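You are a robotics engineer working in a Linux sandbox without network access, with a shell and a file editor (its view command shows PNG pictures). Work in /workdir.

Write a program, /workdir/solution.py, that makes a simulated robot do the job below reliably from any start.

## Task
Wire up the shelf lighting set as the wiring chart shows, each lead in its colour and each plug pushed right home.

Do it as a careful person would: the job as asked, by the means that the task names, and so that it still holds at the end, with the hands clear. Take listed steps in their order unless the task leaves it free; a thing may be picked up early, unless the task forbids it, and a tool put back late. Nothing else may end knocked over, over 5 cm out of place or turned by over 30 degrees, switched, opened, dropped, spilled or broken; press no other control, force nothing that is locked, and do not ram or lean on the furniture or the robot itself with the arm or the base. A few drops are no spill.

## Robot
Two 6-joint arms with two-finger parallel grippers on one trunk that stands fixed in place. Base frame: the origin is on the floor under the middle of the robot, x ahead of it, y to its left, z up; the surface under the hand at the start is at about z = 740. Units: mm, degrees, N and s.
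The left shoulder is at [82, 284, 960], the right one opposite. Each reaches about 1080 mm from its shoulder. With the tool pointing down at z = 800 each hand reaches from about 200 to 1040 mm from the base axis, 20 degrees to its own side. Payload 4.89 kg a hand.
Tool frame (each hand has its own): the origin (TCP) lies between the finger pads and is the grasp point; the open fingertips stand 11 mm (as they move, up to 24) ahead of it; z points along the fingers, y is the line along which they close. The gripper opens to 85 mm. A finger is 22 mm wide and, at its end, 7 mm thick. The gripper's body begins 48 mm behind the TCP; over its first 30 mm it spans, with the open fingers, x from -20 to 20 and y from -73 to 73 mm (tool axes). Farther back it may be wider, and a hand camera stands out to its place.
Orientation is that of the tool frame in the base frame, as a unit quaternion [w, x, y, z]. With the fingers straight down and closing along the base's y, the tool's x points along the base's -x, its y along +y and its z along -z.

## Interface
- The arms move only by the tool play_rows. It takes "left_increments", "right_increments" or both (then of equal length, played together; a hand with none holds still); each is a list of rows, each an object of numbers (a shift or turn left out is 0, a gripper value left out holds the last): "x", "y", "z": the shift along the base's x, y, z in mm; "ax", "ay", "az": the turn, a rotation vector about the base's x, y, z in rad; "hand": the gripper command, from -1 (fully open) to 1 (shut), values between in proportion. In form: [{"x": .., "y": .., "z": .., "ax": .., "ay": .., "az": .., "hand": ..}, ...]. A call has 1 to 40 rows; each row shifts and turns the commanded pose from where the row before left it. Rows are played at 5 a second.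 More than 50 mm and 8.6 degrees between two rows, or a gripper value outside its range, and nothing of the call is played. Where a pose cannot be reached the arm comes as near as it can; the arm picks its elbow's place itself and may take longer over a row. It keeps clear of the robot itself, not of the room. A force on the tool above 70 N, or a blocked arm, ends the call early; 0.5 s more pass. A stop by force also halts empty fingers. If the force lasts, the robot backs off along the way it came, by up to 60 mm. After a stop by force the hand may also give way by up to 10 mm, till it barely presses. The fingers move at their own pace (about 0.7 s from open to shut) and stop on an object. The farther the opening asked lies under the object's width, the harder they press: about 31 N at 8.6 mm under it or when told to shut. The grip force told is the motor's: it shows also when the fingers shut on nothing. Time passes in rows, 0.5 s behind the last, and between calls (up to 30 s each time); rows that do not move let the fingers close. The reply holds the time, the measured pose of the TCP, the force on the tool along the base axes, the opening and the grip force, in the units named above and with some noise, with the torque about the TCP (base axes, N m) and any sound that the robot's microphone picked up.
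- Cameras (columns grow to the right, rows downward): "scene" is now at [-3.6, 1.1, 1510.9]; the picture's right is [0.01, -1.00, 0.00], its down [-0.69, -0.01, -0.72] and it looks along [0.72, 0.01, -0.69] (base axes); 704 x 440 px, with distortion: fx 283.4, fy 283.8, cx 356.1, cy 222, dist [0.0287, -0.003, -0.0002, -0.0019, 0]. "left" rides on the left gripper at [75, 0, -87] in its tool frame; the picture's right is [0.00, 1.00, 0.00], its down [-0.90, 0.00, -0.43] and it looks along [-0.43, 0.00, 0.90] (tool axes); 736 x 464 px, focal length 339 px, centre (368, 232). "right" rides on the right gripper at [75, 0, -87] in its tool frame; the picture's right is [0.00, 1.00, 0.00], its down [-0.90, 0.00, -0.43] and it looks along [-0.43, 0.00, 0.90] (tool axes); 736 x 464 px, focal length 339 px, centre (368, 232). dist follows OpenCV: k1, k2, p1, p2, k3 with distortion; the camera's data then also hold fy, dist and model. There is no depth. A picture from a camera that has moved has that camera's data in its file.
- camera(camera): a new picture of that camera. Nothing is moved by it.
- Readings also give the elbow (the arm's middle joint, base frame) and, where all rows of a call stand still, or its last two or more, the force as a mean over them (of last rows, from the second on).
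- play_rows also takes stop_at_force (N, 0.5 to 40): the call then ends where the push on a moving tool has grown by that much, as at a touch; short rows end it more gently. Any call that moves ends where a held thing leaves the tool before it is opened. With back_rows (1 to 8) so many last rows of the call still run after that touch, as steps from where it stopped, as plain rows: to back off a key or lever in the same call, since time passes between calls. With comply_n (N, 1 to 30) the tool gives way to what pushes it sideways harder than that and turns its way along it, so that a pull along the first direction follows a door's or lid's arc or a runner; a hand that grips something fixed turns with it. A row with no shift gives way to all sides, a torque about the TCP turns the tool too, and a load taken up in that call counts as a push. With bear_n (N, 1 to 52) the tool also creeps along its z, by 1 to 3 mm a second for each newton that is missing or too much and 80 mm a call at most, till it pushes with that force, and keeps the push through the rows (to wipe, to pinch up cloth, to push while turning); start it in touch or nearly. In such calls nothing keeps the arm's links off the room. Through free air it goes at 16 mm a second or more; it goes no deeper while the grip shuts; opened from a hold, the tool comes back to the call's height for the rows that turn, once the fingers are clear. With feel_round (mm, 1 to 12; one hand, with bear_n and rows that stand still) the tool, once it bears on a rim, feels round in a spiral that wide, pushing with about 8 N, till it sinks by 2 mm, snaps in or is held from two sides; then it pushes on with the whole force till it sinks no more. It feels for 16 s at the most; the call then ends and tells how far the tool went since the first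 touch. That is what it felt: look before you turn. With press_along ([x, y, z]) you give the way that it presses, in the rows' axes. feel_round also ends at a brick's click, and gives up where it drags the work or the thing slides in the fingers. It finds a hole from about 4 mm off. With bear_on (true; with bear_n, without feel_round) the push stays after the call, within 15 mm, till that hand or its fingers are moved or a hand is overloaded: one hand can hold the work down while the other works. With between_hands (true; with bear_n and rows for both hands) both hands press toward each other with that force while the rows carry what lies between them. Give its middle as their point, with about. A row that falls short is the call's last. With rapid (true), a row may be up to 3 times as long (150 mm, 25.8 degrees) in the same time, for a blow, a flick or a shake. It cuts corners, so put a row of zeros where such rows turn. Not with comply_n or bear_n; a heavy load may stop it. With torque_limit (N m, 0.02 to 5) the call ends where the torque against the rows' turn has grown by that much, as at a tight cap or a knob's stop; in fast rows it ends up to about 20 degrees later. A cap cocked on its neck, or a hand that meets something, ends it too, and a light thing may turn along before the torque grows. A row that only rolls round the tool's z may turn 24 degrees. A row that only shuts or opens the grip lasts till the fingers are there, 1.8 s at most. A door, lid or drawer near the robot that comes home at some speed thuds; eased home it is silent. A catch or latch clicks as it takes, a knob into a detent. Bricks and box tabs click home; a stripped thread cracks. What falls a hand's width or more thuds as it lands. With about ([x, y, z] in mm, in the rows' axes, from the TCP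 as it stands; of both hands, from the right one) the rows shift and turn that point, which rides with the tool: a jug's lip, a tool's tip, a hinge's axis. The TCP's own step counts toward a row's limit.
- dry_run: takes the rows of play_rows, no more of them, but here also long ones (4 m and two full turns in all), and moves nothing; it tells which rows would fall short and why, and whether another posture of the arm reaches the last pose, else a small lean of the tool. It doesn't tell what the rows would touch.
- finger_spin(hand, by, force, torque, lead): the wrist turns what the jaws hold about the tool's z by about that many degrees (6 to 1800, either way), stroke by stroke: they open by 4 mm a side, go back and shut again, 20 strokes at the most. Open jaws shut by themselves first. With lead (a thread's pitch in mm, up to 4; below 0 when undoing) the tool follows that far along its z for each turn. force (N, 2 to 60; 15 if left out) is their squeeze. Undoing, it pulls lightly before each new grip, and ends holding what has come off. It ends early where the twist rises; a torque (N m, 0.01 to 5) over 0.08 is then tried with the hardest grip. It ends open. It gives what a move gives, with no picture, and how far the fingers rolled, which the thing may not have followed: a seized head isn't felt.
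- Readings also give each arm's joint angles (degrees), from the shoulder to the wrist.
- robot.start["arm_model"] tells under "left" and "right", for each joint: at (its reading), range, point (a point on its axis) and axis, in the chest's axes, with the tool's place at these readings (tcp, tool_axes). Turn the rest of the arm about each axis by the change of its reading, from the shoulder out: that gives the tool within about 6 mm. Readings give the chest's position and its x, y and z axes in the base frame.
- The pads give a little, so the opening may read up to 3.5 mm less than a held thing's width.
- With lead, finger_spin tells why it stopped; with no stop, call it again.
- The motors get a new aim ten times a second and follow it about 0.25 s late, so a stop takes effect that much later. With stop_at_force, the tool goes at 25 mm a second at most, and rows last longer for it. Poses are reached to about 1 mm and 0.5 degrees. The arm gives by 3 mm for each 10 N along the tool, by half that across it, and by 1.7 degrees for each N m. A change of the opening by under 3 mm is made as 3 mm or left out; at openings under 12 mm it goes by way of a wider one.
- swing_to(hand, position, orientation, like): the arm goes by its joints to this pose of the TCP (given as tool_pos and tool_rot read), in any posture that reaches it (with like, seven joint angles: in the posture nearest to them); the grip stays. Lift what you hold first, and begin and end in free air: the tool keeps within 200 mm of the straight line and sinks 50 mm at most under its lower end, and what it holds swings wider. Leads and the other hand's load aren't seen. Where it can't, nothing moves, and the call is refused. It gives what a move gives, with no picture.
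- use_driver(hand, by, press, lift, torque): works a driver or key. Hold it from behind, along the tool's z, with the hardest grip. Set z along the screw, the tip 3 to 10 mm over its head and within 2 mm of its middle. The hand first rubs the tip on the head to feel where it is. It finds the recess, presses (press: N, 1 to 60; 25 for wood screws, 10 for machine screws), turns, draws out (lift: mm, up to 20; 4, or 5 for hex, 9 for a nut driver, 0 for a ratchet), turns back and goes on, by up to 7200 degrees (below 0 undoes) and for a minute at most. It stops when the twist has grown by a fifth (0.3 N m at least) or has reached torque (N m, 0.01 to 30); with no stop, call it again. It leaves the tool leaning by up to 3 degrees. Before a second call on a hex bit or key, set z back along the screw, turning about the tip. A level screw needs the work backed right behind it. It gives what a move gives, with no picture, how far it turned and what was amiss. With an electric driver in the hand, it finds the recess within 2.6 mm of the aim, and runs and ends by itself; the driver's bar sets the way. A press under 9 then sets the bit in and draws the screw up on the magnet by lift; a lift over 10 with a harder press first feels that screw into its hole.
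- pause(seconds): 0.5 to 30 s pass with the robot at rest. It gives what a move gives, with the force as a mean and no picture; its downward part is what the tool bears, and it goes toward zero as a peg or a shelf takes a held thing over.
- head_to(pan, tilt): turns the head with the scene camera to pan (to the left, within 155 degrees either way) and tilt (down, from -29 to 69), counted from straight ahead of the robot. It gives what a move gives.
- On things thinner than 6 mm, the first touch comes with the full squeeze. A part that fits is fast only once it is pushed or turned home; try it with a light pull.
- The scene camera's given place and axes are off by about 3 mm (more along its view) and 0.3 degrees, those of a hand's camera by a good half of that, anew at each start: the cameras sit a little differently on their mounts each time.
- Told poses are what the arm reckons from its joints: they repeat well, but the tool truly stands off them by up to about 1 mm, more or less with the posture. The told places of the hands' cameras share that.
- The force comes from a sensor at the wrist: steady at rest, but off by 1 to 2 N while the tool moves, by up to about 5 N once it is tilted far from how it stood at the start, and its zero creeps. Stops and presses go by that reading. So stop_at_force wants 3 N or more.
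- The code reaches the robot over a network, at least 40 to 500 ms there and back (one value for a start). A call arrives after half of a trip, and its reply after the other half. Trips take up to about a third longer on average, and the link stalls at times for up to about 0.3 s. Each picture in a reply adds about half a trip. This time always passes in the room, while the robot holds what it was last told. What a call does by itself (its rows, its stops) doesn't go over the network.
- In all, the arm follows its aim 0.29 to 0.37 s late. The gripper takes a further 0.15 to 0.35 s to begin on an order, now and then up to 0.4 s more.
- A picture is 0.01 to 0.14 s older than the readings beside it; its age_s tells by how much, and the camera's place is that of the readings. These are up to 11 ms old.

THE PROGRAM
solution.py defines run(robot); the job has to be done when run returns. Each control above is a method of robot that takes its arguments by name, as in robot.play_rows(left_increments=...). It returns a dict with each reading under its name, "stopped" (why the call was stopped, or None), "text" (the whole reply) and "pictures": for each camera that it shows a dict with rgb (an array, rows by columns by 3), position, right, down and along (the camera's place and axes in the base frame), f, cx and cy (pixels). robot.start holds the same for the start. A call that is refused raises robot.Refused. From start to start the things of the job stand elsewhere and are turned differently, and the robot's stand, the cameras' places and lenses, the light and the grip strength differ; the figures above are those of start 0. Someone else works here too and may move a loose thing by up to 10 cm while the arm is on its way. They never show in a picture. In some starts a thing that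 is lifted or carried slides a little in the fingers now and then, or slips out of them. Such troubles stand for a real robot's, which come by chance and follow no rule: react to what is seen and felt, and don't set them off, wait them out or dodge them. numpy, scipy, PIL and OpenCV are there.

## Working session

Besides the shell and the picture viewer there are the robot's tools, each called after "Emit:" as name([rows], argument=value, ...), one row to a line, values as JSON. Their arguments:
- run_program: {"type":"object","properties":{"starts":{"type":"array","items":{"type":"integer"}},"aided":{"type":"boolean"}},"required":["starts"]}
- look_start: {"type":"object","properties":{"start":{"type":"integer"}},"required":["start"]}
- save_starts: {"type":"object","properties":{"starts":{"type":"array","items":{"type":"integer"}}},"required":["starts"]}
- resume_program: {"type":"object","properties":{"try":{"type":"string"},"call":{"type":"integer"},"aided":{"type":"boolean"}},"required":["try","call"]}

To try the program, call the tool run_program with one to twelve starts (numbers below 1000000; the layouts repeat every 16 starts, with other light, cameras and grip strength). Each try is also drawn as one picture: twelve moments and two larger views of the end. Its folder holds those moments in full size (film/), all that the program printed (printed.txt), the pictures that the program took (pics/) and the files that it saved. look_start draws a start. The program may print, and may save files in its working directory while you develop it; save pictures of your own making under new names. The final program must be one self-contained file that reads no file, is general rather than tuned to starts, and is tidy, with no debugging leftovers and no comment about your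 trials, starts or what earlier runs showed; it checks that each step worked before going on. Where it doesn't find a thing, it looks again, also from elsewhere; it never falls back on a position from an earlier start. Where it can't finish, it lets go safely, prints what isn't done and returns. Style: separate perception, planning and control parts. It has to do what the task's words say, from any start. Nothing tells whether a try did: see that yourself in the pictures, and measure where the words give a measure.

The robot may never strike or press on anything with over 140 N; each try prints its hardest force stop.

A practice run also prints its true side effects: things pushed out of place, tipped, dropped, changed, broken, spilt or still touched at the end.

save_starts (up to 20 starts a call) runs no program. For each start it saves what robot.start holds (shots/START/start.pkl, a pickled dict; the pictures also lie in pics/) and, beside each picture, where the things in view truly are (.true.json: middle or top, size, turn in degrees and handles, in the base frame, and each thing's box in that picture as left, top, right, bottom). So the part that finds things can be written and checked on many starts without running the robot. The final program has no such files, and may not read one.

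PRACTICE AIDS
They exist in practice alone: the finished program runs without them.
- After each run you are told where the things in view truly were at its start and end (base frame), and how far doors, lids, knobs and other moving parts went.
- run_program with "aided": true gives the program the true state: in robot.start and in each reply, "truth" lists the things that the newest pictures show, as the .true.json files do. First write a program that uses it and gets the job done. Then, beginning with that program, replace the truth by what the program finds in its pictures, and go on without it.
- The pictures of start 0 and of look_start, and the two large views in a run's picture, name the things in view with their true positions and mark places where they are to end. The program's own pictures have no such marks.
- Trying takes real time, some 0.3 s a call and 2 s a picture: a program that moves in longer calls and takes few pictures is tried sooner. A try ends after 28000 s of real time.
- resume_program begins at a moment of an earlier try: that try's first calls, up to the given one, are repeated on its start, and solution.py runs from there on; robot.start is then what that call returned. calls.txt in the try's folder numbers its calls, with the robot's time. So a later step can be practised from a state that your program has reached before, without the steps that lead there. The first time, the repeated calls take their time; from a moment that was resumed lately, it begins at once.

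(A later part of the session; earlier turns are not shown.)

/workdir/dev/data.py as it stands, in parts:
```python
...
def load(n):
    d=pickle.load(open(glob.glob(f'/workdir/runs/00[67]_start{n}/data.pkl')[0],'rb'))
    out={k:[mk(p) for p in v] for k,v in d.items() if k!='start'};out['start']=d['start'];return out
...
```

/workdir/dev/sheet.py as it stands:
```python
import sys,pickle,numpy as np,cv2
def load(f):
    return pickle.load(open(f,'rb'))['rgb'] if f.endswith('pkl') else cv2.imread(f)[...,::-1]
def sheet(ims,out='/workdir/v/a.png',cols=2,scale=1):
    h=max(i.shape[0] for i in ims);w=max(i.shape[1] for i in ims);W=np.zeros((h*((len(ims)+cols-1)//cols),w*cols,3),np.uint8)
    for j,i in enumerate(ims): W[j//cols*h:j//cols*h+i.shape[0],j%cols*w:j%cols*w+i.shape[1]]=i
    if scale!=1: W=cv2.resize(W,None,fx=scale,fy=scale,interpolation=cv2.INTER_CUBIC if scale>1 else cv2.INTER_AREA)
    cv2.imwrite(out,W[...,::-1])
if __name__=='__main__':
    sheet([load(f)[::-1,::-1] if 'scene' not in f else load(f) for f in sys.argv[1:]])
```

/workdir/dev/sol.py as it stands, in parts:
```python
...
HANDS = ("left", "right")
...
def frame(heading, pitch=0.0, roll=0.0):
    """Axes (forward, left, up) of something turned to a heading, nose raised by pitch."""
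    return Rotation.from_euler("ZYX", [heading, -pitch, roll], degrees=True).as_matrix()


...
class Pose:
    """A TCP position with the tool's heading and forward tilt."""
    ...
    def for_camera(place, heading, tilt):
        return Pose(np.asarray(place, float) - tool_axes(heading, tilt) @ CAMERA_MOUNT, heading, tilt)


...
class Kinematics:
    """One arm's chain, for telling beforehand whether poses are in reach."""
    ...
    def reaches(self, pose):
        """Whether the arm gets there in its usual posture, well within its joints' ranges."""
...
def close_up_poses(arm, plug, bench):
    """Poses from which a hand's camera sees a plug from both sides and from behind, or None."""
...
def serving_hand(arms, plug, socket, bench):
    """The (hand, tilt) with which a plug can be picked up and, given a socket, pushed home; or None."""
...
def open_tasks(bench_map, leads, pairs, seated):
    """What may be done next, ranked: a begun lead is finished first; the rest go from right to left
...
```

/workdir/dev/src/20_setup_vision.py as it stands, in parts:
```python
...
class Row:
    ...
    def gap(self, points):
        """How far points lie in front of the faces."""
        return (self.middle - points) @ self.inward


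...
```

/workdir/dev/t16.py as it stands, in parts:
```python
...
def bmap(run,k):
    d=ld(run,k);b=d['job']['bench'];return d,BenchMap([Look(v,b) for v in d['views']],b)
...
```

```bash
cd /workdir/dev; sed -n 330,600p src/30_lead_vision.py; cat dbg.py build.sh rep.sh lg.sh t16.py sv.py cv.py
```

```text
    return plugs


def overlapping(first, second):
    offset = (second.centre - first.centre) @ frame(first.heading)
    return abs(offset[0]) < 20 and abs(offset[1]) < 9


class BenchMap:
    """The bench in front of the boxes seen from above, one pixel a millimetre."""

    def __init__(self, looks, bench):
        middle = bench.row.middle
        self.looks, self.bench = looks, bench
        self.origin = np.array([middle[0] - 400, middle[1] - 700])
        cells = grid(np.arange(420.0), np.arange(1400.0)) + self.origin
        self.places = np.dstack([cells, np.full(cells.shape[:2], bench.z + CORD_RADIUS + 1)])
        self.cover = {colour: np.zeros(cells.shape[:2], np.float32) for colour in COLOURS}
        self.wood, self.seen = np.zeros(cells.shape[:2], bool), np.zeros(cells.shape[:2], bool)
        self.stations = np.array([look.view.place[1] for look in looks])
        nearest = np.abs(cells[0, :, 1, None] - self.stations).min(1)
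        self.strips = []
        for look, station in zip(looks, self.stations):
            columns = np.flatnonzero(np.abs(cells[0, :, 1] - station) < nearest + 5)
            strip = np.s_[:, columns[0]:columns[-1] + 1]
            self.strips.append(cells[0, columns[[0, -1]], 1])
            uv = look.view.project(self.places[strip])
            seen = sample((~look.gripper).astype(np.float32), uv) > 0.99
            self.seen[strip] |= seen
            self.wood[strip] |= seen & (sample(look.wood.astype(np.float32), uv) > 0.5)
            for colour in COLOURS:
                cover = sample(look.cover[colour], uv) * seen
                if colour == "white":
                    cover *= np.clip((sample(look.brightness, uv) - 0.8) / 0.4, 0, 1)
                self.cover[colour][strip] = np.maximum(self.cover[colour][strip], cover)
        self.known = self.seen & (bench.row.gap(self.places) > 1) & (bench.margin(self.places) > 0)
        for colour in COLOURS:
            self.cover[colour] *= self.known
        self.anything = np.minimum(sum(self.cover.values()), 1)

    def pixels(self, points):
        return (np.asarray(points)[..., :2] - self.origin)[..., ::-1]

    def at(self, layer, points, outside=0):
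        return sample(layer, self.pixels(points), outside)

    def others(self, lead):
        """Where anything but this lead lies."""
        own = np.zeros(self.anything.shape, np.uint8)
        cv2.polylines(own, [self.pixels(path).round().astype(np.int32) for path in lead.paths], False, 1, 7)
        for end in lead.ends:
            cv2.polylines(own, [self.pixels([end.tail, end.tip]).round().astype(np.int32)], False, 1, 16)
        return self.anything * (1 - own)

    def look_at(self, point):
        return self.looks[np.abs(self.stations - point[1]).argmin()]

    def bench_extent(self):
        """[front x, right y, left y] of the wooden top, as far as it was seen."""
        rows = np.flatnonzero(self.wood[:, 400:1000].mean(1) > 0.5)
        front = rows[0] if len(rows) else 100
        columns = np.flatnonzero(self.wood[front:front + 250].mean(0) > 0.4)
        sides = columns[[0, -1]] if len(columns) else np.array([0, 1399])
        return np.r_[self.origin[0] + front, self.origin[1] + sides]

    def plugs(self, colour, seated):
        """Likely loose plugs of one colour, the surest first."""
        found = [plug for look, (low, high) in zip(self.looks, self.strips)
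                 for plug in plugs_in_look(look, colour, self.bench, (low - 10, high + 10))]
        kept = []
        for plug in sorted(found, key=lambda p: p.doubt):
            if not any(overlapping(other, plug) for other in kept + seated):
                kept.append(plug)
        return kept

    def shows_seated(self, plug):
        """Whether the nearest look shows this plug standing out of its socket."""
        look = self.look_at(plug.centre)
        points = plug.centre + np.array(list(itertools.product(np.linspace(-13, 1, 5), (-3, 0, 3), (0,)))) @ plug.axes.T
        uv = look.view.project(np.vstack([points, plug.along(-17), plug.along(-21)]))
        return bool(sample(look.cover[plug.colour], uv).mean() > 0.4 and sample(look.anything, uv).mean() > 0.85)

    def crept_out(self, plug):
        """By how much the nearest look shows a seated plug standing off its socket; 0 if it can't tell."""
        seen, quality = fit_plug([self.look_at(plug.centre)], plug, (6, 1.5, 0.5, 2, 1, 3), starts=(0, -5, -10))
        return float((plug.centre - seen.centre) @ self.bench.row.inward) if quality > 0.45 else 0.0


class Trace:
    """Follows a cord from a plug along all smooth ways that the map allows, for its whole length."""
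    STEP = 6.0
    TURNS = np.radians([-26, -16, -9, -4, 0, 4, 9, 16, 26])
    TURN_COSTS = np.array([4.0, 1.7, 0.6, 0.12, 0, 0.12, 0.6, 1.7, 4.0])
    BEAM = 600
    LENGTH_SPREAD = 6.0

    def __init__(self, bench_map, costs, plug):
        self.origin = bench_map.origin
        start = cord_start(bench_map, plug)
        across = np.array([-2, -1, 0, 1, 2.0])
        points = np.repeat(start + across[:, None] * direction(plug.heading + 90)[:2], 5, 0)
        angles = np.radians(plug.heading + 180 + np.tile(across * 6, 5))
        totals = 0.1 * (np.repeat(across, 5) ** 2 + np.tile(across, 5) ** 2)
        self.steps = [(points, angles, totals, None)]
        for _ in range(round((CORD_LENGTH + 4 * self.LENGTH_SPREAD) / self.STEP)):
            angles = (angles[:, None] + self.TURNS).ravel()
            parents = np.repeat(np.arange(len(points)), len(self.TURNS))
            stride = self.STEP * np.c_[np.cos(angles), np.sin(angles)]
            points = points[parents] + stride
            totals = (totals[:, None] + self.TURN_COSTS).ravel() + bench_map.at(
                costs, np.array([points, points - stride / 2]), 1.5).sum(0)
            order = np.argsort(totals)[:4 * self.BEAM]
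            cells = np.c_[points[order] / 1.6, angles[order] % (2 * math.pi) / 0.12].astype(np.int64) % 4096
            keep = order[np.sort(np.unique(cells @ [1 << 24, 1 << 12, 1], return_index=True)[1])[:self.BEAM]]
            points, angles, totals = points[keep], angles[keep], totals[keep]
            self.steps.append((points, angles, totals, parents[keep]))

    def path(self, step, index):
        points = []
        for places, _, _, parents in self.steps[step::-1]:
            points.append(places[index])
            index = None if parents is None else parents[index]
        return np.array(points[::-1])

    def open_end(self):
        """(cost, path) of the best way of the cord's full length, wherever it ends."""
        step = round(CORD_LENGTH / self.STEP)
        return float(self.steps[step][2][0]), self.path(step, 0)

    def to(self, bench_map, plug):
        """(cost, path) of the best way that ends in this plug's boot."""
        goal, best = cord_start(bench_map, plug), (np.inf, 0, 0)
        for step in range(len(self.steps) - 10, len(self.steps)):
            points, angles, totals, _ = self.steps[step]
            ahead, aside = ((goal - points) @ frame(plug.heading)[:2, :2]).T
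            costs = (totals + (aside / 3) ** 2 + (np.maximum(np.abs(ahead) - self.STEP / 2, 0) / 2) ** 2
                     + (wrap(np.degrees(angles) - plug.heading) / 18) ** 2
                     + ((step * self.STEP + ahead - CORD_LENGTH) / self.LENGTH_SPREAD) ** 2)
            best = min(best, (float(costs.min()), step, int(costs.argmin())))
        return best[0], self.path(*best[1:])


def cord_start(bench_map, plug):
    """Where the map shows the end of a plug's boot."""
    if plug.socket is None:
        return plug.tail[:2]
    view = bench_map.look_at(plug.centre).view
    return view.on_plane(view.project(plug.tail), bench_map.places[0, 0], UP)[:2]


def cord_costs(bench_map, colour):
    """Per pixel, the cost of laying a cord of this colour over it."""
    own = cv2.GaussianBlur(bench_map.cover[colour], (0, 0), 0.8)
    hidden = cv2.GaussianBlur(np.maximum(bench_map.anything - bench_map.cover[colour], 0.7 * ~bench_map.known), (0, 0), 1.0)
    return -np.log(np.clip(own / 0.8 + 0.6 * hidden, 0.1, 1)).astype(np.float32)


@dataclass(eq=False)
class Lead:
    """A lead with its one or two found ends and the cord's way from each of them. sureness is by
    how much any other pairing of these ends fits worse."""
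    colour: str
    ends: list
    paths: list
    sureness: float = 0.0

    @property
    def sure(self):
        return len(self.ends) == 2 and self.sureness > 15

    def path_from(self, end):
        return self.paths[self.ends.index(end)] if end in self.ends else self.paths[0][::-1]

    def both_ends(self):
        """Its two plugs; one that wasn't found is guessed from the path, with endless doubt."""
        if len(self.ends) == 2:
            return self.ends
        path = self.paths[0]
        heading = heading_of(path[-1] - path[-4])
        centre = np.r_[path[-1], BENCH_Z + BODY_WIDTH / 2] + (BODY_LENGTH / 2 + BOOT_LENGTH) * direction(heading)
        return self.ends + [Plug(self.colour, centre, heading, doubt=np.inf)]

    def note_move(self, end, moved):
        self.ends[self.ends.index(end)] = moved


UNTRACED_COST = 45.0            # a cord can't be followed through a tangle, so that says little
OPEN_END_COST = 28.0
LOST_LEAD_COST = 150.0


def stray_cost(plug):
    """The cost of leaving a plug out of all leads."""
    return np.inf if plug.socket is not None else max(0.0, 48 - 6 * plug.doubt)


def pair_ends(ends, free, costs, count):
    """The best ways to make up to count leads of the free ends, as (cost, pairs), the best first. costs
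    has (i, j) for two ends and (i, i) for a lead whose other end wasn't found."""
    if not count or not free:
        return [(LOST_LEAD_COST * count + sum(stray_cost(ends[k]) for k in free), [])]
    first, rest = free[0], free[1:]
    ways = [(total + stray_cost(ends[first]), pairs) for total, pairs in pair_ends(ends, rest, costs, count)]
    for other in free:
        if (first, other) in costs:
            ways += [(total + costs[first, other], [(first, other)] + pairs)
                     for total, pairs in pair_ends(ends, [k for k in rest if k != other], costs, count - 1)]
    return sorted(ways, key=lambda way: way[0])[:60]


def known_pairs(ends, earlier):
    """{(i, j): sureness} of the earlier leads that were sure and whose ends still lie where they lay."""
    def index_of(old):
        distances = [np.linalg.norm(end.centre - old.centre) + abs(wrap(end.heading - old.heading)) / 2
                     if end.socket is old.socket else np.inf for end in ends]
        return int(np.argmin(distances)) if min(distances, default=np.inf) < 22 else None

    known = {}
    for lead in earlier:
        pair = {index_of(end) for end in lead.ends}
        if lead.sure and len(pair - {None}) == 2 and not any(pair & set(other) for other in known):
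            known[tuple(sorted(pair))] = lead.sureness
    return known


def find_leads(bench_map, colour, count, started, seated, earlier):
    """The count unfinished leads of one colour, of which these started ends are seated. Leads that
    haven't moved keep their pairing; the rest is paired by the cords and by what is left over."""
    loose = bench_map.plugs(colour, seated)
    wanted = 2 * count - len(started)
    ends = started + loose[:wanted] + [plug for plug in loose[wanted:wanted + 3] if plug.doubt < 14]
    chosen = known_pairs(ends, [lead for lead in earlier if lead.colour == colour])
    free = [k for k in range(len(ends)) if not any(k in pair for pair in chosen)]
    layer = cord_costs(bench_map, colour)
    traces = [Trace(bench_map, layer, end) for end in ends]
    open_ends = [trace.open_end() for trace in traces]
    costs = {(k, k): open_ends[k][0] + ends[k].doubt + OPEN_END_COST for k in free}
    paths = {(k, k): [open_ends[k][1]] for k in free}
    for i, j in list(chosen) + [(i, j) for i, j in itertools.combinations(free, 2) if ends[j].socket is None]:
        (there, path), (back, back_path) = traces[i].to(bench_map, ends[j]), traces[j].to(bench_map, ends[i])
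        path = path if there <= back else back_path[::-1]
        traced = min(there, back) < max(open_ends[i][0], open_ends[j][0]) + UNTRACED_COST
        paths[i, j] = [path, path[::-1]] if traced else [open_ends[i][1], open_ends[j][1]]
        if np.linalg.norm(ends[i].tail - ends[j].tail) < CORD_LENGTH + 25:
            costs[i, j] = min(there, back, UNTRACED_COST) + ends[i].doubt + ends[j].doubt
    ways = pair_ends(ends, free, costs, max(count - len(chosen), 0))
    for pair in ways[0][1]:
        chosen[pair] = next((total for total, pairs in ways if pair not in pairs), ways[-1][0]) - ways[0][0]
    return [Lead(colour, [ends[k] for k in sorted(set(pair))], paths[pair], sureness) for pair, sureness in chosen.items()]
"""development only: logging to log.txt and pictures"""
import numpy as np,cv2,pickle,os,sys,time
np.set_printoptions(precision=1,suppress=True,linewidth=250)
TRUTH=[];N=[0];CALLS=[0];F=open('log.txt','w') if os.path.basename(os.getcwd())!='dev' else sys.stdout
def fmt(a):
    if type(a).__name__=='Plug': return '%s%s h%.0f p%.0f r%.0f'%(a.colour,a.centre,a.heading,a.pitch,a.roll)
    if type(a).__name__=='Grasp': return 'open %.1f cost %.1f z %.1f'%(a.opening,a.cost,a.pose.point[2])
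    return str(a)[:260]
def small(v):
    import copy
    v=copy.copy(v);v.rgb=cv2.imencode('.jpg',v.rgb,[1,97,cv2.IMWRITE_JPEG_SAMPLING_FACTOR,cv2.IMWRITE_JPEG_SAMPLING_FACTOR_444])[1];return v
def log(*a,looks=None,plug=None,bench_map=None,leads=None,job=None,**kw):
    import viz
    if a[0]=='': return
    tag=''
    if job is not None and TRUTH and len(job.seated)>7 and not any(p[0].colour=='white' for p in job.unfinished()):
        S=job.bench.row.sockets;nm=lambda c:min(S,key=lambda s:abs(s.point[1]-c[1])).name
        got={tuple(sorted((nm(T[i+1]['centre']),nm(T[i+2]['centre'])))) for T in TRUTH[-8:] for i in range(len(T)-2) if [t['name'] for t in T[i:i+3]]==['white lead','white plug','white plug']}
        want={tuple(sorted(s.name for s in p)) for p in job.pairs if p[0].colour=='white'}
        if not job.unfinished(): print('PAIRS','right %d'%len(got) if got<=want else 'WRONG %s'%got,file=F)
    if looks is not None or bench_map is not None:
        N[0]+=1;tag='%03d_%s'%(N[0],a[0].strip().split()[0])
        if looks is not None:
            pickle.dump(dict(views=[small(l.view) for l in looks],plug=plug,**kw),open(tag+'.pkl','wb'))
        else:
            cv2.imwrite(tag+'.jpg',viz.draw(bench_map,leads)[...,::-1])
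            st={k:v for k,v in job.__dict__.items() if k not in('rig','skills')}
            pickle.dump(dict(views=[small(l.view) for l in bench_map.looks],leads=leads,job=st,mounts=job.rig.mounts,mount_axes=job.rig.mount_axes,call=CALLS[0]),open(tag+'.pkl','wb'))
    print('[%d]'%CALLS[0],*map(fmt,a),tag[:3] and '#'+tag[:3],file=F,flush=True)
class Counted:
    def __init__(s,r,start=None): s.r=r;s.start=start or r.start;s.Refused=r.Refused
    def __getattr__(s,k):
        def f(**kw):
            CALLS[0]+=1;r=getattr(s.r,k)(**kw)
            if k=='camera' and r.get('truth'): TRUTH.append(r['truth'])
            if r.get('heard') and 'snap' not in str(r['heard']): log('HEARD',r['heard'])
            for l in r['text'].splitlines():
                if 'out of reach' in l or 'short by' in l or 'blocked' in l: log('TEXT',l)
            if r.get('stopped') and 'as much as was asked' not in r['stopped']: log('STOPPED',r['stopped'])
            return r
        return f
def guarded(f):
    import io,contextlib,traceback
    out=io.StringIO()
    try:
        with contextlib.redirect_stdout(out): f()
    except Exception as e:
        F.write('CRASH '+traceback.format_exc());print('CRASH',repr(e))
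    F.write(out.getvalue());F.flush();t=out.getvalue()
    print('done %d, not done %d'%(t.count('Done:'),t.count('Not done')))
#!/bin/bash
cd /workdir/dev; (cat src/00_head.py; echo "from dbg import log"; cat src/[1-9]*.py) > sol.py
cat > ../solution.py <<'G'
import sys; sys.path.insert(0,'/workdir/dev')
import sol,dbg
def run(robot): dbg.guarded(lambda: sol.run(dbg.Counted(robot)))
G
python -m pyflakes sol.py 2>/dev/null
#!/bin/bash
for d in /workdir/runs/$1_start*; do echo "== ${d##*/} steps $(grep -c STEP $d/log.txt) rake $(grep -c 'STEP rake' $d/log.txt) tow $(grep -c 'STEP tow' $d/log.txt) put $(grep -c 'put down' $d/log.txt)"; grep -E "MISHAP|UNSEATED|SHORT|PAIRS|crept|NO |CRASH|Giving|HEARD|STOPPED|TEXT|press again" $d/log.txt | cut -c1-190; done
#!/bin/bash
# lg.sh run_start from to
awk -F'[][]' -v a=$2 -v b=$3 '$2>=a && $2<=b' /workdir/runs/${1/_/_start}/log.txt | sed 's/stopped in row \([0-9]*\).*as much as was asked.*/STOP r\1/; s/ None None//; s/  */ /g' | cut -c1-170
import sol,numpy as np,time,glob,os,sys
from sol import *
from cv import ld
np.set_printoptions(precision=1,suppress=True,linewidth=200)
def surveys(run): return [int(os.path.basename(f)[:3]) for f in sorted(glob.glob(f'/workdir/runs/{run.replace("_","_start")}/*survey.pkl'))]
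def bmap(run,k):
    d=ld(run,k);b=d['job']['bench'];return d,BenchMap([Look(v,b) for v in d['views']],b)
if __name__=='__main__':
  for run,ks in (('011_13',(25,33,37,41)),('011_0',(67,)),('011_7',(66,)),('011_13',(66,))):
    for k in ks:
        d,m=bmap(run,k);j=d['job'];layer=cord_costs(m,'white')
        seated=[p for p in j['seated'] if p.colour=='white'];loose=m.plugs('white',j['seated'])
        ends=seated+loose[:4];t0=time.time()
        T=[Trace(m,layer,e) for e in ends]
        print(run,k,'%.2f s'%(time.time()-t0),[e.socket.name if e.socket else (e.centre[:2].round(),round(e.doubt)) for e in ends])
        print(np.array([[min(t.to(m,e)[0],999) for e in ends]+[t.open_end()[0]] for t in T]).round().astype(int))
        out=[]
        for p in j['seated']:
            f,q=fit_plug([m.look_at(p.centre)],p,(6,1.5,.5,2,1,3),starts=(0,-5,-10))
            out.append('%.1f/%.2f'%((f.centre-p.centre)[0],q))
        print(out)
import sys,glob,cv2,os
from sheet import sheet
if os.path.exists('/workdir/v/a.png'): os.remove('/workdir/v/a.png')
ims=[]
for a in sys.argv[1:]:
    run,_,sel=a.partition(':');F=sorted(glob.glob(f'/workdir/runs/{run.replace("_","_start")}/*survey.jpg'))
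    if sel:
        idx=[]
        for s in sel.split(','):
            idx+=[i for i,f in enumerate(F) if os.path.basename(f).startswith(s[1:].zfill(3))] if s[0]=='#' else [int(s)]
        F=[F[i] for i in idx]
    for f in F:
        im=cv2.imread(f)[...,::-1].copy();cv2.putText(im,run+' #'+os.path.basename(f)[:3],(5,325),0,.7,(255,255,0),2);ims.append(im)
sheet(ims,cols=1 if len(ims)<=3 else 2,scale=1 if len(ims)<=3 else .72)
import sys,glob,cv2,os,pickle,numpy as np,sol,viz
from sheet import sheet
def ld(run,k):
    d=pickle.load(open(glob.glob(f'/workdir/runs/{run.replace("_","_start")}/{int(k):03d}_*.pkl')[0],'rb'))
    for v in d['views']: v.rgb=cv2.imdecode(v.rgb,1)
    return d
def job(run): return pickle.load(open(sorted(glob.glob(f'/workdir/runs/{run.replace("_","_start")}/*survey.pkl'))[0],'rb'))['job']
if __name__=='__main__':
    if os.path.exists('/workdir/v/a.png'): os.remove('/workdir/v/a.png')
    ims=[]
    for a in sys.argv[1:]:
        run,_,sel=a.partition(':');b=job(run)['bench']
        for k in sel.split(','):
            d=ld(run,k);L=[sol.Look(v,b) for v in d['views']]
            pts=sol.things_round(L,d['plug'],b) if len(L)>1 else None
            for l in L:
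                im=viz.outline(l,d['plug'],S=2.3,pts=pts);cv2.putText(im,run+' #'+k,(3,14),0,.5,(255,255,0),1);ims.append(im)
    sheet(ims,cols=min(6,len(ims)))
```

```bash
cd /workdir/dev; cat > release.py <<'E'
import ast,glob,sys
src=''.join(open(f).read() for f in sorted(glob.glob('/workdir/dev/src/*.py')))
drop=set()
for n in ast.walk(ast.parse(src)):
    if isinstance(n,ast.Expr) and isinstance(n.value,ast.Call) and getattr(n.value.func,'id','')=='log':
        drop|=set(range(n.lineno,n.end_lineno+1))
out=''.join(l for i,l in enumerate(src.splitlines(True),1) if i not in drop)
compile(out,'solution.py','exec')
open(sys.argv[1] if len(sys.argv)>1 else '/workdir/solution.py','w').write(out)
print(len(out.splitlines()),'lines')
E
python release.py /tmp/rel.py; ./rep.sh 014; ./lg.sh 014_2 400 720
```

```text
1956 lines
== 014_start1 steps 32 rake 2 tow 6 put 1
[182] MISHAP the plug has slid in the fingers 
[201] MISHAP the plug isn't where it was seen 
[225] MISHAP the cord was caught or slipped 
[250] MISHAP the fingers didn't shut on the plug alone 
[272] MISHAP the plug has been moved 
[294] MISHAP the plug has been moved 
[316] MISHAP the cord was caught or slipped 
[341] MISHAP the fingers didn't shut on the plug alone 
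[369] MISHAP the fingers didn't shut on the plug alone 
[419] MISHAP the fingers didn't shut on the plug alone 
[442] MISHAP the fingers didn't shut on the cord alone 
[463] MISHAP the plug has been moved 
[754] MISHAP the fingers met something beside the plug 
PAIRS WRONG? {('LIGHT B', 'channel 3'), ('LIGHT C', 'channel 1'), ('LIGHT A', 'channel 3')}
[982] crept [ 0.8  1.2  2.2  2.6  0.9  1.9  0.3 -0.1  0.3  0.4  0.7  0.4  0.6  0.7] 
== 014_start2 steps 18 rake 1 tow 3 put 0
[478] MISHAP the cord was caught or slipped 
[500] MISHAP the cord was caught or slipped 
[519] MISHAP there is no room for the fingers 
[615] MISHAP the cord doesn't lie free where it was seen 
Giving up: no loose plug can be found and reached.
== 014_start3 steps 25 rake 2 tow 5 put 0
[116] MISHAP the cord was caught or slipped 
[453] MISHAP there is no room for the fingers 
[477] MISHAP the cord was caught or slipped 
[496] MISHAP there is no room for the fingers 
[622] STOPPED stopped in row 1 (left hand): the force on the tool passed its limit at 70 N (the readings are from after the stop); the commanded pose is now the measured one 
[625] MISHAP the plug slipped out of the fingers 
[668] MISHAP there is no room for the fingers 
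PAIRS WRONG? {('LIGHT D', 'channel 2'), ('LIGHT A', 'channel 3'), ('LIGHT C', 'channel 1')}
[824] crept [ 3.8  4.2  1.7  4.2  3.6  3.3  1.6  2.7  1.1  2.7  1.5 -0.2  2.7  1.4] 
== 014_start4 steps 20 rake 2 tow 1 put 2
[197] MISHAP the plug doesn't go into its socket 
[391] MISHAP there is no room for the fingers 
PAIRS WRONG? {('LIGHT B', 'channel 4'), ('LIGHT B', 'channel 1'), ('LIGHT D', 'channel 3')}
[787] crept [ 0.2  1.9  0.6  0.5  0.2  0.8  0.2  1.  -0.7  1.1  0.7  1.2 -0.   0.7] 
== 014_start5 steps 45 rake 3 tow 14 put 0
[319] MISHAP there is no room for the fingers 
[341] MISHAP the cord was caught or slipped 
[363] MISHAP the cord was caught or slipped 
[382] MISHAP there is no room for the fingers 
[405] MISHAP the cord was caught or slipped 
[424] MISHAP there is no room for the fingers 
[448] MISHAP the cord was caught or slipped 
[472] MISHAP the cord was caught or slipped 
[491] MISHAP there is no room for the fingers 
[513] MISHAP the cord was caught or slipped 
[525] UNSEATED? ['LIGHT A'] 
[548] UNSEATED? ['LIGHT A'] 
[714] MISHAP the fingers met something beside the plug 
[736] HEARD pop, pop 
[738] MISHAP the cord was caught or slipped 
[771] UNSEATED? ['channel 3', 'LIGHT A'] 
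[811] MISHAP the fingers didn't shut on the plug alone 
[870] MISHAP the plug has been moved 
[920] MISHAP the fingers didn't shut on the plug alone 
[967] MISHAP the plug has been moved 
[1030] MISHAP the plug isn't where it was seen 
[1080] MISHAP the fingers didn't shut on the plug alone 
[1200] MISHAP there is no room for the fingers 
PAIRS WRONG? {('LIGHT C', 'SENSE'), ('LIGHT D', 'channel 4'), ('LIGHT A', 'channel 2')}
[1291] crept [ 0.7  4.2  1.   1.9  2.8 -0.5  1.   1.2 -1.3  0.5  0.5  3.7  1.1  0.5] 
== 014_start6 steps 16 rake 2 tow 0 put 0
PAIRS WRONG? {('LIGHT B', 'channel 2'), ('LIGHT A', 'channel 1')}
[590] crept [ 2.7  2.7  3.8  2.3  2.   2.2  3.1  2.6  0.6  3.   0.7 -0.7  1.5  2.3] 
== 014_start8 steps 18 rake 1 tow 1 put 1
[401] MISHAP there is no room for the fingers 
[611] MISHAP the plug has slid in the fingers 
PAIRS WRONG? {('LIGHT D', 'channel 2'), ('DIM', 'LIGHT A'), ('LIGHT B', 'channel 2')}
[664] crept [2.1 2.2 2.5 2.3 1.8 3.2 1.3 2.8 1.8 3.1 2.1 2.6 1.  1.3] 
== 014_start9 steps 17 rake 3 tow 0 put 0
PAIRS WRONG? {('LIGHT B', 'channel 2'), ('LIGHT D', 'channel 2'), ('LIGHT A', 'channel 2')}
[634] crept [ 1.4  2.8  1.7  2.   1.5  1.8  0.9  0.6 -0.4  0.8  0.3 -1.7 -0.2  0.6] 
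[403] pregrasp [-0.5 0.8 0. ] quality 0.92 #040
[405] gripped 13.2 29.1 [ 0.6 0. -0.2] 
[406] carried [801.6 -14.6 822.4] [-0.4 0.2 0.2] 13.2 28.6 
[407] carried [845.4 -14.7 787.7] [ 0.3 -0.3 1. ] 13.2 28.8 
[410] held [0. 0. 0.] pitch 0 sharp 0.73 #041
[410] socket [0. 0.5 0.4] 
[412] push 7.3: depth 2.7 force 1.6 [-1.6 0.4 0.4] None 
[413] push 17.1: depth 9.2 force 11.4 [-11.4 1.8 2.4] None 
[414] push 23.9: depth 13.8 force 18.7 [-18.7 3.4 2.7] snap 
[415] push 25.5: depth 13.8 force 23.7 [-23.7 5. 5.6] snap 
[430] survey [('r', 2, 76), ('y', 2, 50)] #042
[430] STEP plug yellow[793.4 170.8 746.5] h68 p0 r0 SENSOR 
[437] inspect yellow[794.5 171.1 747.2] h70 p0 r1 quality 0.85 #043
[437] grasp left 13 open 22.2 cost 5.2 z 768.6 
[439] pregrasp [-0.9 -0.4 0. ] quality 1.00 #044
[441] gripped 13.2 28.4 [0.2 0.4 0.2] 
[442] carried [778.9 127.1 771.5] [0.1 0.6 0.9] 13.2 28.8 
[442] draw out yellow[764.4 532. 740. ] h90 p0 r0 
[443] carried [764.7 515.6 820. ] [-0.6 -0.5 1.2] 13.2 28.3 
[444] carried [795.2 235.2 819.7] [-0.5 0. 0.9] 12.8 28.3 
[445] carried [838.8 236. 785.5] [-0.5 -0.5 0.6] 12.8 28.7 
[446] held [1. 0. 0.] pitch -3 sharp 0.72 #045
[446] socket [ 0. 0. -0.2] 
[450] push 7.3: depth 1.7 force 5.2 [-5.2 0.1 1.4] None 
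[451] push 16.0: depth 7.4 force 14.3 [-14.3 1.1 4.7] None 
[452] push 22.0: depth 11.8 force 21.1 [-21.1 2. 4. ] snap 
[453] push 22.8: depth 11.9 force 23.2 [-23.2 2.1 5.3] snap 
[468] survey [('r', 2, 76), ('y', 1, 3)] #046
[468] STEP tow yellow[814.2 21. 746.5] h-69 p0 r0 
[472] cord [774.8 107.7 742. ] -61.50695935920385 0 [659.3 178.5 764.5] offset 1.0 #047
[475] cord grip touch -0.4 2.7 [-0.6 -0.3 1.2] 
[476] towed [760.6 115.7 786.4] 2.7 None STOP r3
[478] MISHAP the cord was caught or slipped 
[490] survey [('r', 2, 76), ('y', 2, 55)] #048
[490] STEP tow yellow[823.4 31.8 746.5] h-52 p0 r0 
[494] cord [781.7 82.2 742. ] -49.500304710232854 0 [701.1 110.8 764.5] offset -0.5 #049
[497] cord grip touch -0.3 2.7 [-0.5 -0.6 1.1] 
[498] towed [770.7 84.5 787.5] 2.7 None STOP r3
[500] MISHAP the cord was caught or slipped 
[512] survey [('r', 2, 76), ('y', 2, 55)] #050
[512] STEP plug red[718.4 217.8 746.5] h78 p0 r0 DRIVER 
[519] inspect red[719.1 217.3 746.6] h77 p1 r4 quality 0.85 #051
[519] grasp left 13 None 
[519] MISHAP there is no room for the fingers 
[531] survey [('r', 2, 76), ('y', 2, 55)] #052
[531] STEP plug red[ 662.4 -293.2 746.5] h-85 p0 r0 POWER 
[538] inspect red[ 662.4 -294.8 746. ] h-85 p-1 r0 quality 0.73 #053
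[538] grasp right 13 open 22.1 cost 0.0 z 767.8 
[542] pregrasp [-0.5 -0.2 0. ] quality 0.93 #054
[544] gripped 13.2 28.9 [ 0.1 -0.1 0.2] 
[544] draw out red[ 718.4 -335.2 740. ] h-90 p0 r0 
[545] carried [ 718.6 -327.2 820.3] [0.4 0.1 0.7] 12.8 28.5 
[546] carried [801.5 56.8 818.7] [1.2 0. 0.7] 12.8 29.0 
[547] carried [850.8 56.1 786.4] [1.9 0.5 0.7] 12.8 29.2 
[550] held [ 1. -0. 0.] pitch 0 sharp 0.69 #055
[550] socket [-0. -0.8 -0.5] 
[552] push 7.3: depth 1.1 force 6.9 [-6.9 -2. 0.5] None 
[553] push 12.5: depth 3.8 force 14.8 [-14.8 -3. 2.3] None 
[554] push 18.3: depth 7.7 force 20.4 [-20.4 -5. 3. ] snap 
[555] push 19.4: depth 7.8 force 23.9 [-23.9 -5.8 3.5] snap 
[570] survey [('r', 2, 75), ('y', 2, 55)] #056
[570] STEP plug red[698.4 217.8 746.5] h58 p0 r0 DRIVER 
[577] inspect red[698.6 218.8 745.8] h57 p-0 r-0 quality 0.80 #057
[577] grasp left 13 open 16.6 cost 17.1 z 770.6 
[581] pregrasp [-0.4 -0.5 0. ] quality 0.88 #058
[583] gripped 13.2 28.3 [-0.6 0.2 0.1] 
[584] carried [673.5 180.6 773.6] [ 0.1 -0.1 1.3] 13.2 28.5 
[585] carried [795.5 325.8 823.2] [-0.9 -0.5 0.4] 12.8 28.6 
[586] carried [843. 326. 788.3] [-0.3 -0.1 0.8] 12.8 28.9 
[587] held [1. 0. 0.] pitch 0 sharp 0.76 #059
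[587] socket [-0. -0.3 -0.2] 
[591] push 7.3: depth 1.1 force 5.8 [-5.8 0.3 -0.9] None 
[592] push 12.8: depth 3.6 force 12.8 [-12.8 0.6 1.8] None 
[593] push 19.2: depth 8.1 force 20.6 [-20.6 1.1 4. ] snap 
[594] push 20.2: depth 8.3 force 22.6 [-22.6 0.7 2.8] snap 
[609] survey [('y', 2, 55)] #060
[609] STEP tow yellow[825.4 32.8 746.5] h-40 p0 r0 
[615] cord [718.7 186.5 742. ] -83.25916097670427 0 [794.3 362.4 764.5] offset None #061
[615] MISHAP the cord doesn't lie free where it was seen 
[627] survey [('y', 2, 55)] #062
[639] survey [('y', 2, 55)] #063
[651] survey [('y', 2, 55)] #064
[663] survey [('y', 2, 55)] #065
[675] survey [('y', 2, 55)] #066
```

```bash
cd /workdir/dev; python sv.py 014_2:#42,#46,#48; cat viz.py
```

```text
import numpy as np,cv2,sol
PAL=[(255,0,255),(0,255,255),(0,255,0),(255,128,0)]
def mosaic(m):
    out=np.zeros(m.places.shape[:2]+(3,),np.uint8)
    for look,(a,b) in zip(m.looks,m.strips):
        s=np.s_[:,int(round(a-m.origin[1])):int(round(b-m.origin[1]))+1];out[s]=sol.sample(look.view.rgb,look.view.project(m.places[s]))
    return out
def draw(m,leads,extra=()):
    im=np.ascontiguousarray(mosaic(m)[::-1,::-1]);H,W=im.shape[:2]
    P=lambda p:(np.array([W-1,H-1])-m.pixels(p)).round().astype(np.int32);w=0
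    for l in leads:
        c=PAL[w%4] if l.colour=='white' else (0,0,0);w+=l.colour=='white'
        for p in P(np.vstack(l.paths)): cv2.circle(im,tuple(int(x) for x in p),1,c,-1)
        for e in l.ends:
            cv2.arrowedLine(im,tuple(P(e.tail).tolist()),tuple(P(e.tip).tolist()),c,1)
            if e.socket is None: cv2.putText(im,'%.0f/%.0f'%(e.doubt,min(l.sureness,99)),tuple((P(e.centre)+[-10,-10]).tolist()),0,.38,(255,255,0),1)
    for p in extra: cv2.circle(im,tuple(P(p).tolist()),6,(255,255,255),1)
    return im[:335,110:-110]
def outline(look,plug,S=4,r=40,pts=None):
    v=look.view;c=v.project(plug.centre).round().astype(int);r=int(r*v.focal/v.depth(plug.centre));S=S*60/r
    im=cv2.warpAffine(v.rgb,np.array([[-S,0,S*(c[0]+r)],[0,-S,S*(c[1]+r)]],float),(int(2*r*S),int(2*r*S)),flags=cv2.INTER_CUBIC)
    loc,n,_=sol.plug_outline(v,plug)
    for p in (c+r-v.project(plug.centre+loc@plug.axes.T))*S: cv2.circle(im,tuple(int(round(x)) for x in p),1,(0,255,0),-1)
    if pts is not None and len(pts):
        for p in (c+r-v.project(pts))*S: cv2.circle(im,tuple(int(round(x)) for x in p),0,(255,0,255),-1)
    return im
```

View /workdir/v/a.png

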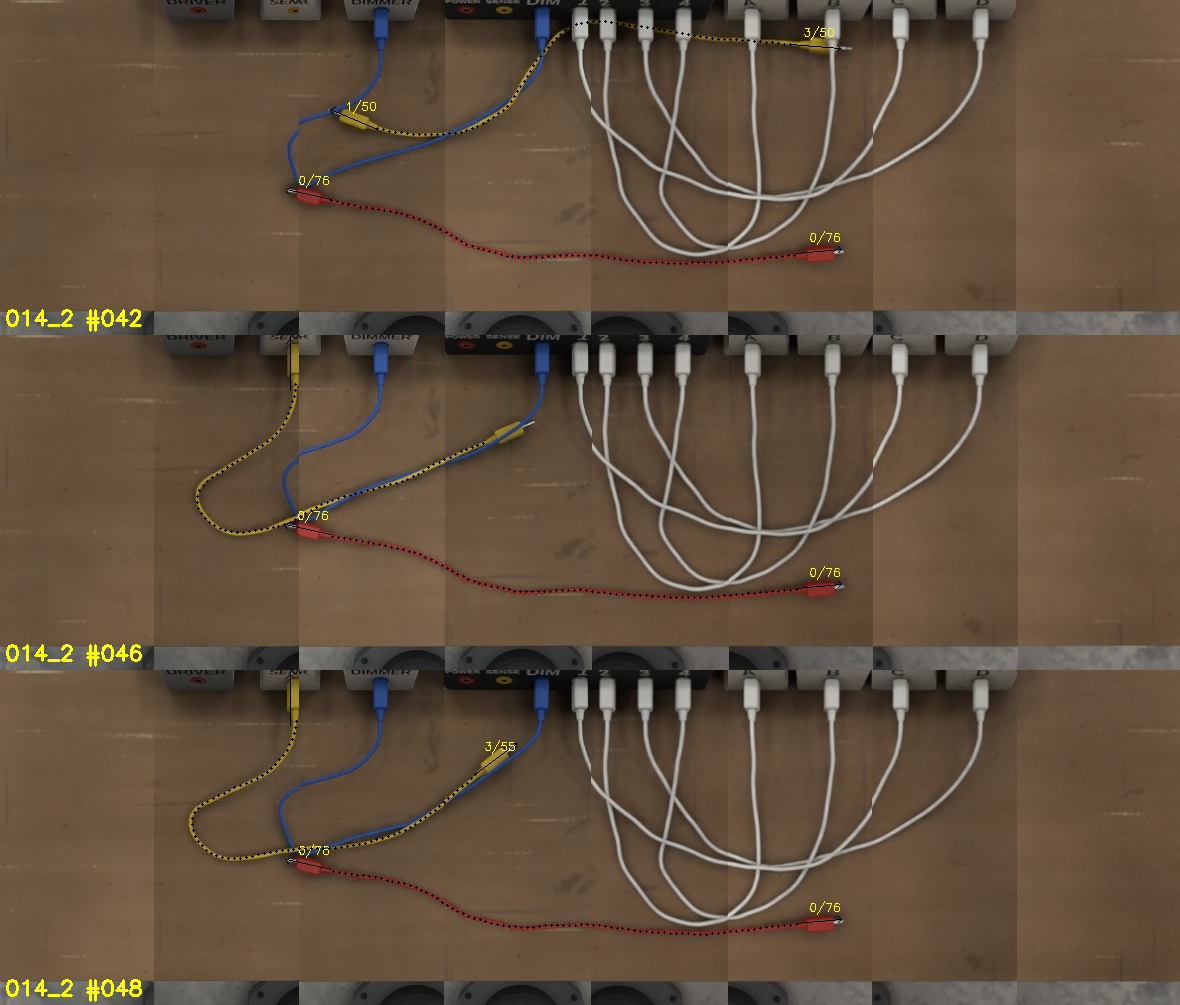

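```bash
cd /workdir/dev; cat > t18.py <<'E'
from t16 import *
import pickle
st=pickle.load(open('/workdir/shots/2/start.pkl','rb'))
arms={h:Kinematics(st,h) for h in HANDS}
d,m=bmap('014_2',48);j=d['job'];b=j['bench']
for t in open_tasks(m,d['leads'],j['pairs'],j['seated']):
    print(t.plug.colour,t.plug.centre,t.plug.heading,t.socket.name,round(t.rank),serving_hand(arms,t.plug,t.socket,b),serving_hand(arms,t.plug,None,b),[close_up_poses(arms[h],t.plug,b) is not None for h in HANDS])
    if t.plug.colour=='yellow':
        plug=t.plug
        for h in HANDS:
          for off in [(-15,80),(-15,-80),(-15,20),(-15,-130),(-15,130),(-15,-20),(-140,0),(-100,0),(-60,0)]:
            place=plug.centre+np.array(off)@frame(plug.heading).T[:2]
            pose=Pose.for_camera([*place[:2],b.z+190],plug.heading,0)
            print(h,off,round(b.row.gap(place)),round(b.row.gap(pose.point)),pose.point,arms[h].reaches(pose))
E
python t18.py; sed -n 1,80p src/20_setup_vision.py
```

```text
red [ 662.4 -293.2  746.5] -85.0 POWER 299 ('right', 13) ('right', 13) [False, True]
red [719.4 217.8 746.5] 77.5 DRIVER 258 ('left', 13) ('left', 13) [True, False]
yellow [823.4  31.8 746.5] -52.5 SENSE -721 ('left', 13) ('left', 13) [False, False]
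left (-15, 80) 17 -29 [923.4  32.9 843. ] False
left (-15, -80) 144 98 [796.5 -64.5 843. ] True
left (-15, 20) 65 19 [875.8  -3.6 843. ] False
left (-15, -130) 183 138 [756.8 -94.9 843. ] True
left (-15, 130) -22 -68 [963.1  63.4 843. ] False
left (-15, -20) 96 50 [844.1 -27.9 843. ] True
left (-140, 0) 157 111 [783.8  83.4 843. ] True
left (-100, 0) 132 87 [808.2  51.7 843. ] True
left (-60, 0) 108 62 [832.5  19.9 843. ] True
right (-15, 80) 17 -29 [923.4  32.9 843. ] False
right (-15, -80) 144 98 [796.5 -64.5 843. ] True
right (-15, 20) 65 19 [875.8  -3.6 843. ] False
right (-15, -130) 183 138 [756.8 -94.9 843. ] True
right (-15, 130) -22 -68 [963.1  63.4 843. ] False
right (-15, -20) 96 50 [844.1 -27.9 843. ] True
right (-140, 0) 157 111 [783.8  83.4 843. ] True
right (-100, 0) 132 87 [808.2  51.7 843. ] True
right (-60, 0) 108 62 [832.5  19.9 843. ] True


# ======================================================================================
# Perception: the hand cameras' mounts, the sockets and the chart
# ======================================================================================

PAD_OUTLINE = (9.6, 10.2, 6.4)      # x and z of a pad's rounded corner, and its plate's thickness


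def true_mount(views):
    """Where a camera really sits (tool axes), from the outline of the open fingers."""
    view, edges, outward = views[0], [], []
    half, side_x = view.opening / 2, PAD_HALF_WIDTH
    corner_x, corner_z, plate = PAD_OUTLINE
    for side in (-1, 1):
        for first, last, count, normal in (
                ((corner_x, half + 1.5, corner_z), (corner_x, half + 5, corner_z), 10, (0, 0, 1)),
                ((5, half, TIP_OPEN), (-5, half, TIP_OPEN), 8, (0, -1, 0)),
                ((-side_x, half, TIP_OPEN - 8), (-side_x, half, TIP_OPEN - 30), 10, (0, -1, 0)),
                ((side_x, half + plate, TIP_OPEN - 4), (side_x, half + plate, TIP_OPEN - 9), 6, (0, 1, 0))):
            edges.append(np.linspace(first, last, count) * [1, side, 1])
            outward.append(np.tile(np.array(normal) * [1, side, 1], (count, 1)))
    edges, outward = view.from_tool(np.vstack(edges)), np.vstack(outward) @ view.tool_rotation.T
    brightness = np.mean([np.sqrt(v.rgb.max(-1).astype(np.float32)) for v in views], axis=0)
    brightness = cv2.GaussianBlur(brightness, (0, 0), 0.7)
    error = np.zeros(3)
    for step, count in ((0.5, 12), (0.1, 6)):
        steps = np.arange(-count, count + 1) * step
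        errors = error + np.stack(np.meshgrid(steps, steps, steps), -1).reshape(-1, 3)
        moved = edges - (errors @ view.tool_rotation.T)[:, None]
        contrast = (sample(brightness, view.project(moved + 0.45 * outward))
                    - sample(brightness, view.project(moved - 0.45 * outward)))
        error = errors[(contrast.mean(1) - 0.002 * (errors ** 2).sum(1)).argmax()]
    return view.to_tool(view.place) + error


@dataclass(eq=False)
class Socket:
    point: np.ndarray
    colour: str
    on_controller: bool
    glyph: np.ndarray = None        # the letter printed over it, if any
    name: str = ""


@dataclass
class Row:
    """The boxes' front faces: a point on them and the way that plugs go in."""
    middle: np.ndarray
    heading: float
    sockets: list

    @property
    def inward(self):
        return direction(self.heading)

    @property
    def leftward(self):
        return direction(self.heading + 90)

    def gap(self, points):
        """How far points lie in front of the faces."""
        return (self.middle - points) @ self.inward


def face_picture(view, point, leftward, half_width, below, above, step):
    """The upright plane through a point, seen square on; also each pixel's place."""
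    offsets = grid(np.arange(above, -below - 1e-6, -step), np.arange(half_width, -half_width - 1e-6, -step))
    places = point + offsets[..., :1] * UP + offsets[..., 1:] * leftward
    return sample(view.rgb, view.project(places)).astype(np.float32), places


def ring_response(picture, step):
    """How well each pixel of a square-on picture does as the middle of a socket's ring and hole."""
    logs = cv2.GaussianBlur(np.log(picture + 12), (0, 0), 0.6 / step)
    gx, gy = cv2.Sobel(logs, -1, 1, 0) / (8 * step), cv2.Sobel(logs, -1, 0, 1) / (8 * step)
    energy = (gx ** 2 + gy ** 2).mean(-1) + 0.025 ** 2
    cos2, sin2 = (gx ** 2 - gy ** 2).mean(-1) / energy, (2 * gx * gy).mean(-1) / energy
    reach = math.ceil(10 / step)
    dy, dx = np.mgrid[-reach:reach + 1, -reach:reach + 1] * step
```

```bash
cd /workdir/dev; ./lg.sh 014_1 165 520 | grep -v -E "push|carried|socket"
```

```text
[167] inspect white[843.7 53.7 747.4] h73 p-1 r-2 quality 0.87 #015
[167] grasp right 13 open 22.2 cost 0.0 z 768.7 
[173] pregrasp [-1. 0. -0.1] quality 0.95 #016
[175] gripped 12.7 41.0 [ 0.1 -0. 0.4] 
[178] held [0. 0. 1.5] pitch -9 sharp 0.61 #017
[178] put down white[ 812.9 -106.4 746.5] h75 p0 r0 
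[182] MISHAP the plug has slid in the fingers 
[194] survey [('r', 2, 76), ('y', 2, 75), ('b', 2, 74), ('w', 2, 75), ('w', 2, 76), ('w', 2, 76)] #018
[194] STEP plug white[ 809. -101.9 746.5] h65 p0 r0 channel 3 
[201] inspect white[ 809.5 -100.8 755.3] h64 p4 r1 quality 0.15 #019
[201] MISHAP the plug isn't where it was seen 
[213] survey [('r', 2, 76), ('y', 2, 75), ('b', 2, 74), ('w', 2, 75), ('w', 2, 76), ('w', 2, 76)] #020
[213] STEP tow white[ 809. -101.9 746.5] h65 p0 r0 
[219] cord [ 846.7 -142.1 742. ] 68.62604732732183 10 [ 706.5 -256.6 766. ] offset -1.0 #021
[222] cord grip touch -0.3 2.8 [-0.5 -0.1 0.2] 
[223] towed [ 710.8 -252.8 778.4] 2.8 None STOP r12
[225] MISHAP the cord was caught or slipped 
[237] survey [('r', 2, 76), ('y', 2, 75), ('b', 2, 74), ('w', 2, 34), ('w', 2, 40), ('w', 2, 34)] #022
[237] STEP plug white[ 757. -176.9 746.5] h-20 p0 r0 channel 3 
[244] inspect white[ 757.2 -177.2 748.3] h-18 p-1 r1 quality 0.70 #023
[244] grasp right 13 open 22.2 cost 0.0 z 769.6 
[246] pregrasp [-1. -0.4 -0. ] quality 0.25 #024
[248] gripped 18.3 40.4 [-0.1 -0.3 0.2] 
[250] MISHAP the fingers didn't shut on the plug alone 
[262] survey [('r', 2, 76), ('y', 2, 75), ('b', 2, 74), ('w', 2, 34), ('w', 2, 40), ('w', 2, 34)] #025
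[262] STEP plug white[ 757. -176.9 746.5] h-18 p0 r0 channel 3 
[269] inspect white[ 757.2 -177.8 748.5] h-18 p-1 r2 quality 0.71 #026
[269] grasp right 13 open 22.2 cost 0.0 z 769.8 
[272] pregrasp [-0.5 -0.2 -0. ] quality 0.19 #027
[272] MISHAP the plug has been moved 
[284] survey [('r', 2, 76), ('y', 2, 75), ('b', 2, 74), ('w', 2, 34), ('w', 2, 40), ('w', 2, 34)] #028
[284] STEP plug white[ 757. -177.9 746.5] h-20 p0 r0 channel 3 
[291] inspect white[ 757.1 -177.8 748.1] h-18 p-1 r2 quality 0.70 #029
[291] grasp right 13 open 22.3 cost 0.0 z 769.4 
[294] pregrasp [-0.6 -0.3 -0. ] quality 0.21 #030
[294] MISHAP the plug has been moved 
[306] survey [('r', 2, 76), ('y', 2, 75), ('b', 2, 74), ('w', 2, 34), ('w', 2, 40), ('w', 2, 34)] #031
[306] STEP tow white[ 758. -176.9 746.5] h-18 p0 r0 
[310] cord [ 667.5 -348.9 742. ] -75.16870482137692 0 [ 728.8 -580.4 764.5] offset 2.5 #032
[313] cord grip touch -0.2 1.6 [0.1 0.2 0.7] 
[314] towed [ 727.1 -567.6 779. ] 1.6 None STOP r15
[316] MISHAP the cord was caught or slipped 
[328] survey [('r', 2, 76), ('y', 2, 75), ('b', 2, 74), ('w', 2, 40), ('w', 2, 34), ('w', 2, 97)] #033
[328] STEP plug white[ 735. -373.9 746.5] h10 p0 r0 channel 3 
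[335] inspect white[ 735.1 -373.9 748.9] h10 p-1 r-9 quality 0.71 #034
[335] grasp right 13 open 23.3 cost 0.2 z 770.1 
[337] pregrasp [-0.4 -0.5 -0. ] quality 0.38 #035
[339] gripped 18.0 41.2 [-0.6 -0.8 -0.3] 
[341] MISHAP the fingers didn't shut on the plug alone 
[353] survey [('r', 2, 76), ('y', 2, 75), ('b', 2, 74), ('w', 2, 40), ('w', 2, 34), ('w', 2, 97)] #036
[353] STEP plug white[ 735. -373.9 746.5] h10 p0 r0 channel 3 
[360] inspect white[ 735. -375.2 748.5] h9 p-1 r-11 quality 0.71 #037
[360] grasp right 13 open 23.5 cost 1.2 z 769.7 
[365] pregrasp [-0.4 -0. -0. ] quality 0.33 #038
[367] gripped 18.0 40.7 [-0.3 0.5 0.1] 
[369] MISHAP the fingers didn't shut on the plug alone 
[381] survey [('r', 2, 76), ('y', 2, 75), ('b', 2, 74), ('w', 2, 40), ('w', 2, 34), ('w', 2, 97)] #039
[381] STEP tow white[ 735. -373.9 746.5] h10 p0 r0 
[385] cord [ 751.2 -417.6 742. ] 86.69285873737294 0 [ 745.4 -519. 764.5] offset 0.0 #040
[388] cord grip touch -0.3 2.8 [ 0.3 -1. 1. ] 
[389] towed [ 746. -519.2 773.8] 2.8 
[403] survey [('r', 2, 76), ('y', 2, 75), ('b', 2, 74), ('w', 2, 40), ('w', 2, 34), ('w', 2, 61)] #041
[403] STEP plug white[ 742. -457.9 746.5] h-5 p0 r0 channel 3 
[410] inspect white[ 742.1 -459.2 748.7] h-6 p-1 r-4 quality 0.68 #042
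[410] grasp right 13 open 22.5 cost 0.0 z 769.9 
[415] pregrasp [-1.2 0.2 -0.1] quality 0.26 #043
[417] gripped 18.3 40.6 [-0.1 -0.7 0.4] 
[419] MISHAP the fingers didn't shut on the plug alone 
[431] survey [('r', 2, 76), ('y', 2, 75), ('b', 2, 74), ('w', 2, 40), ('w', 2, 34), ('w', 2, 61)] #044
[431] STEP tow white[ 742. -458.9 746.5] h-8 p0 r0 
[437] cord [ 728.3 -478.8 742. ] -22.098750826891887 0 [ 756.1 -544.6 764.5] offset 0.0 #045
[440] cord grip touch 11.9 0.0 [ 0.6 -0.8 0.6] 
[442] MISHAP the fingers didn't shut on the cord alone 
[454] survey [('r', 2, 76), ('y', 2, 75), ('b', 2, 74), ('w', 2, 40), ('w', 2, 34), ('w', 2, 61)] #046
[454] STEP plug white[ 742. -458.9 746.5] h-8 p0 r0 channel 3 
[461] inspect white[ 741.8 -459.9 748.3] h-7 p-2 r-3 quality 0.68 #047
[461] grasp right 13 open 22.4 cost 1.8 z 769.5 
[463] pregrasp [-0.7 -0. -0. ] quality 0.21 #048
[463] MISHAP the plug has been moved 
[475] survey [('r', 2, 76), ('y', 2, 75), ('b', 2, 74), ('w', 2, 40), ('w', 2, 34), ('w', 2, 61)] #049
[475] STEP tow white[ 742. -458.9 746.5] h-8 p0 r0 
[480] cord [ 748.9 -495.2 742. ] -64.81183015929622 0 [ 789.6 -581.6 764.5] offset 0.0 #050
[483] cord grip touch -0.2 2.5 [ 0.4 -0.6 0.5] 
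[484] towed [ 789.9 -581.8 773.3] 2.5 
[498] survey [('r', 2, 76), ('y', 2, 75), ('b', 2, 74), ('w', 2, 40), ('w', 2, 34), ('w', 2, 99)] #051
[498] STEP plug white[ 776. -541.9 746.5] h8 p0 r0 channel 3 
[505] inspect white[ 776.5 -541.8 747.9] h9 p-1 r17 quality 0.83 #052
[505] grasp right 13 open 24.2 cost 0.0 z 769.1 
[508] pregrasp [0. 0. 0.] quality 0.90 #053
[510] gripped 13.3 41.1 [-0.6 0.2 0.3] 
[516] held [-1. 0. 0.] pitch 0 sharp 0.79 #054
```

```bash
cd /workdir/dev; python cv.py 014_1:19,23,24,35,34,43,42,52,53
```

```text
(no output)
```

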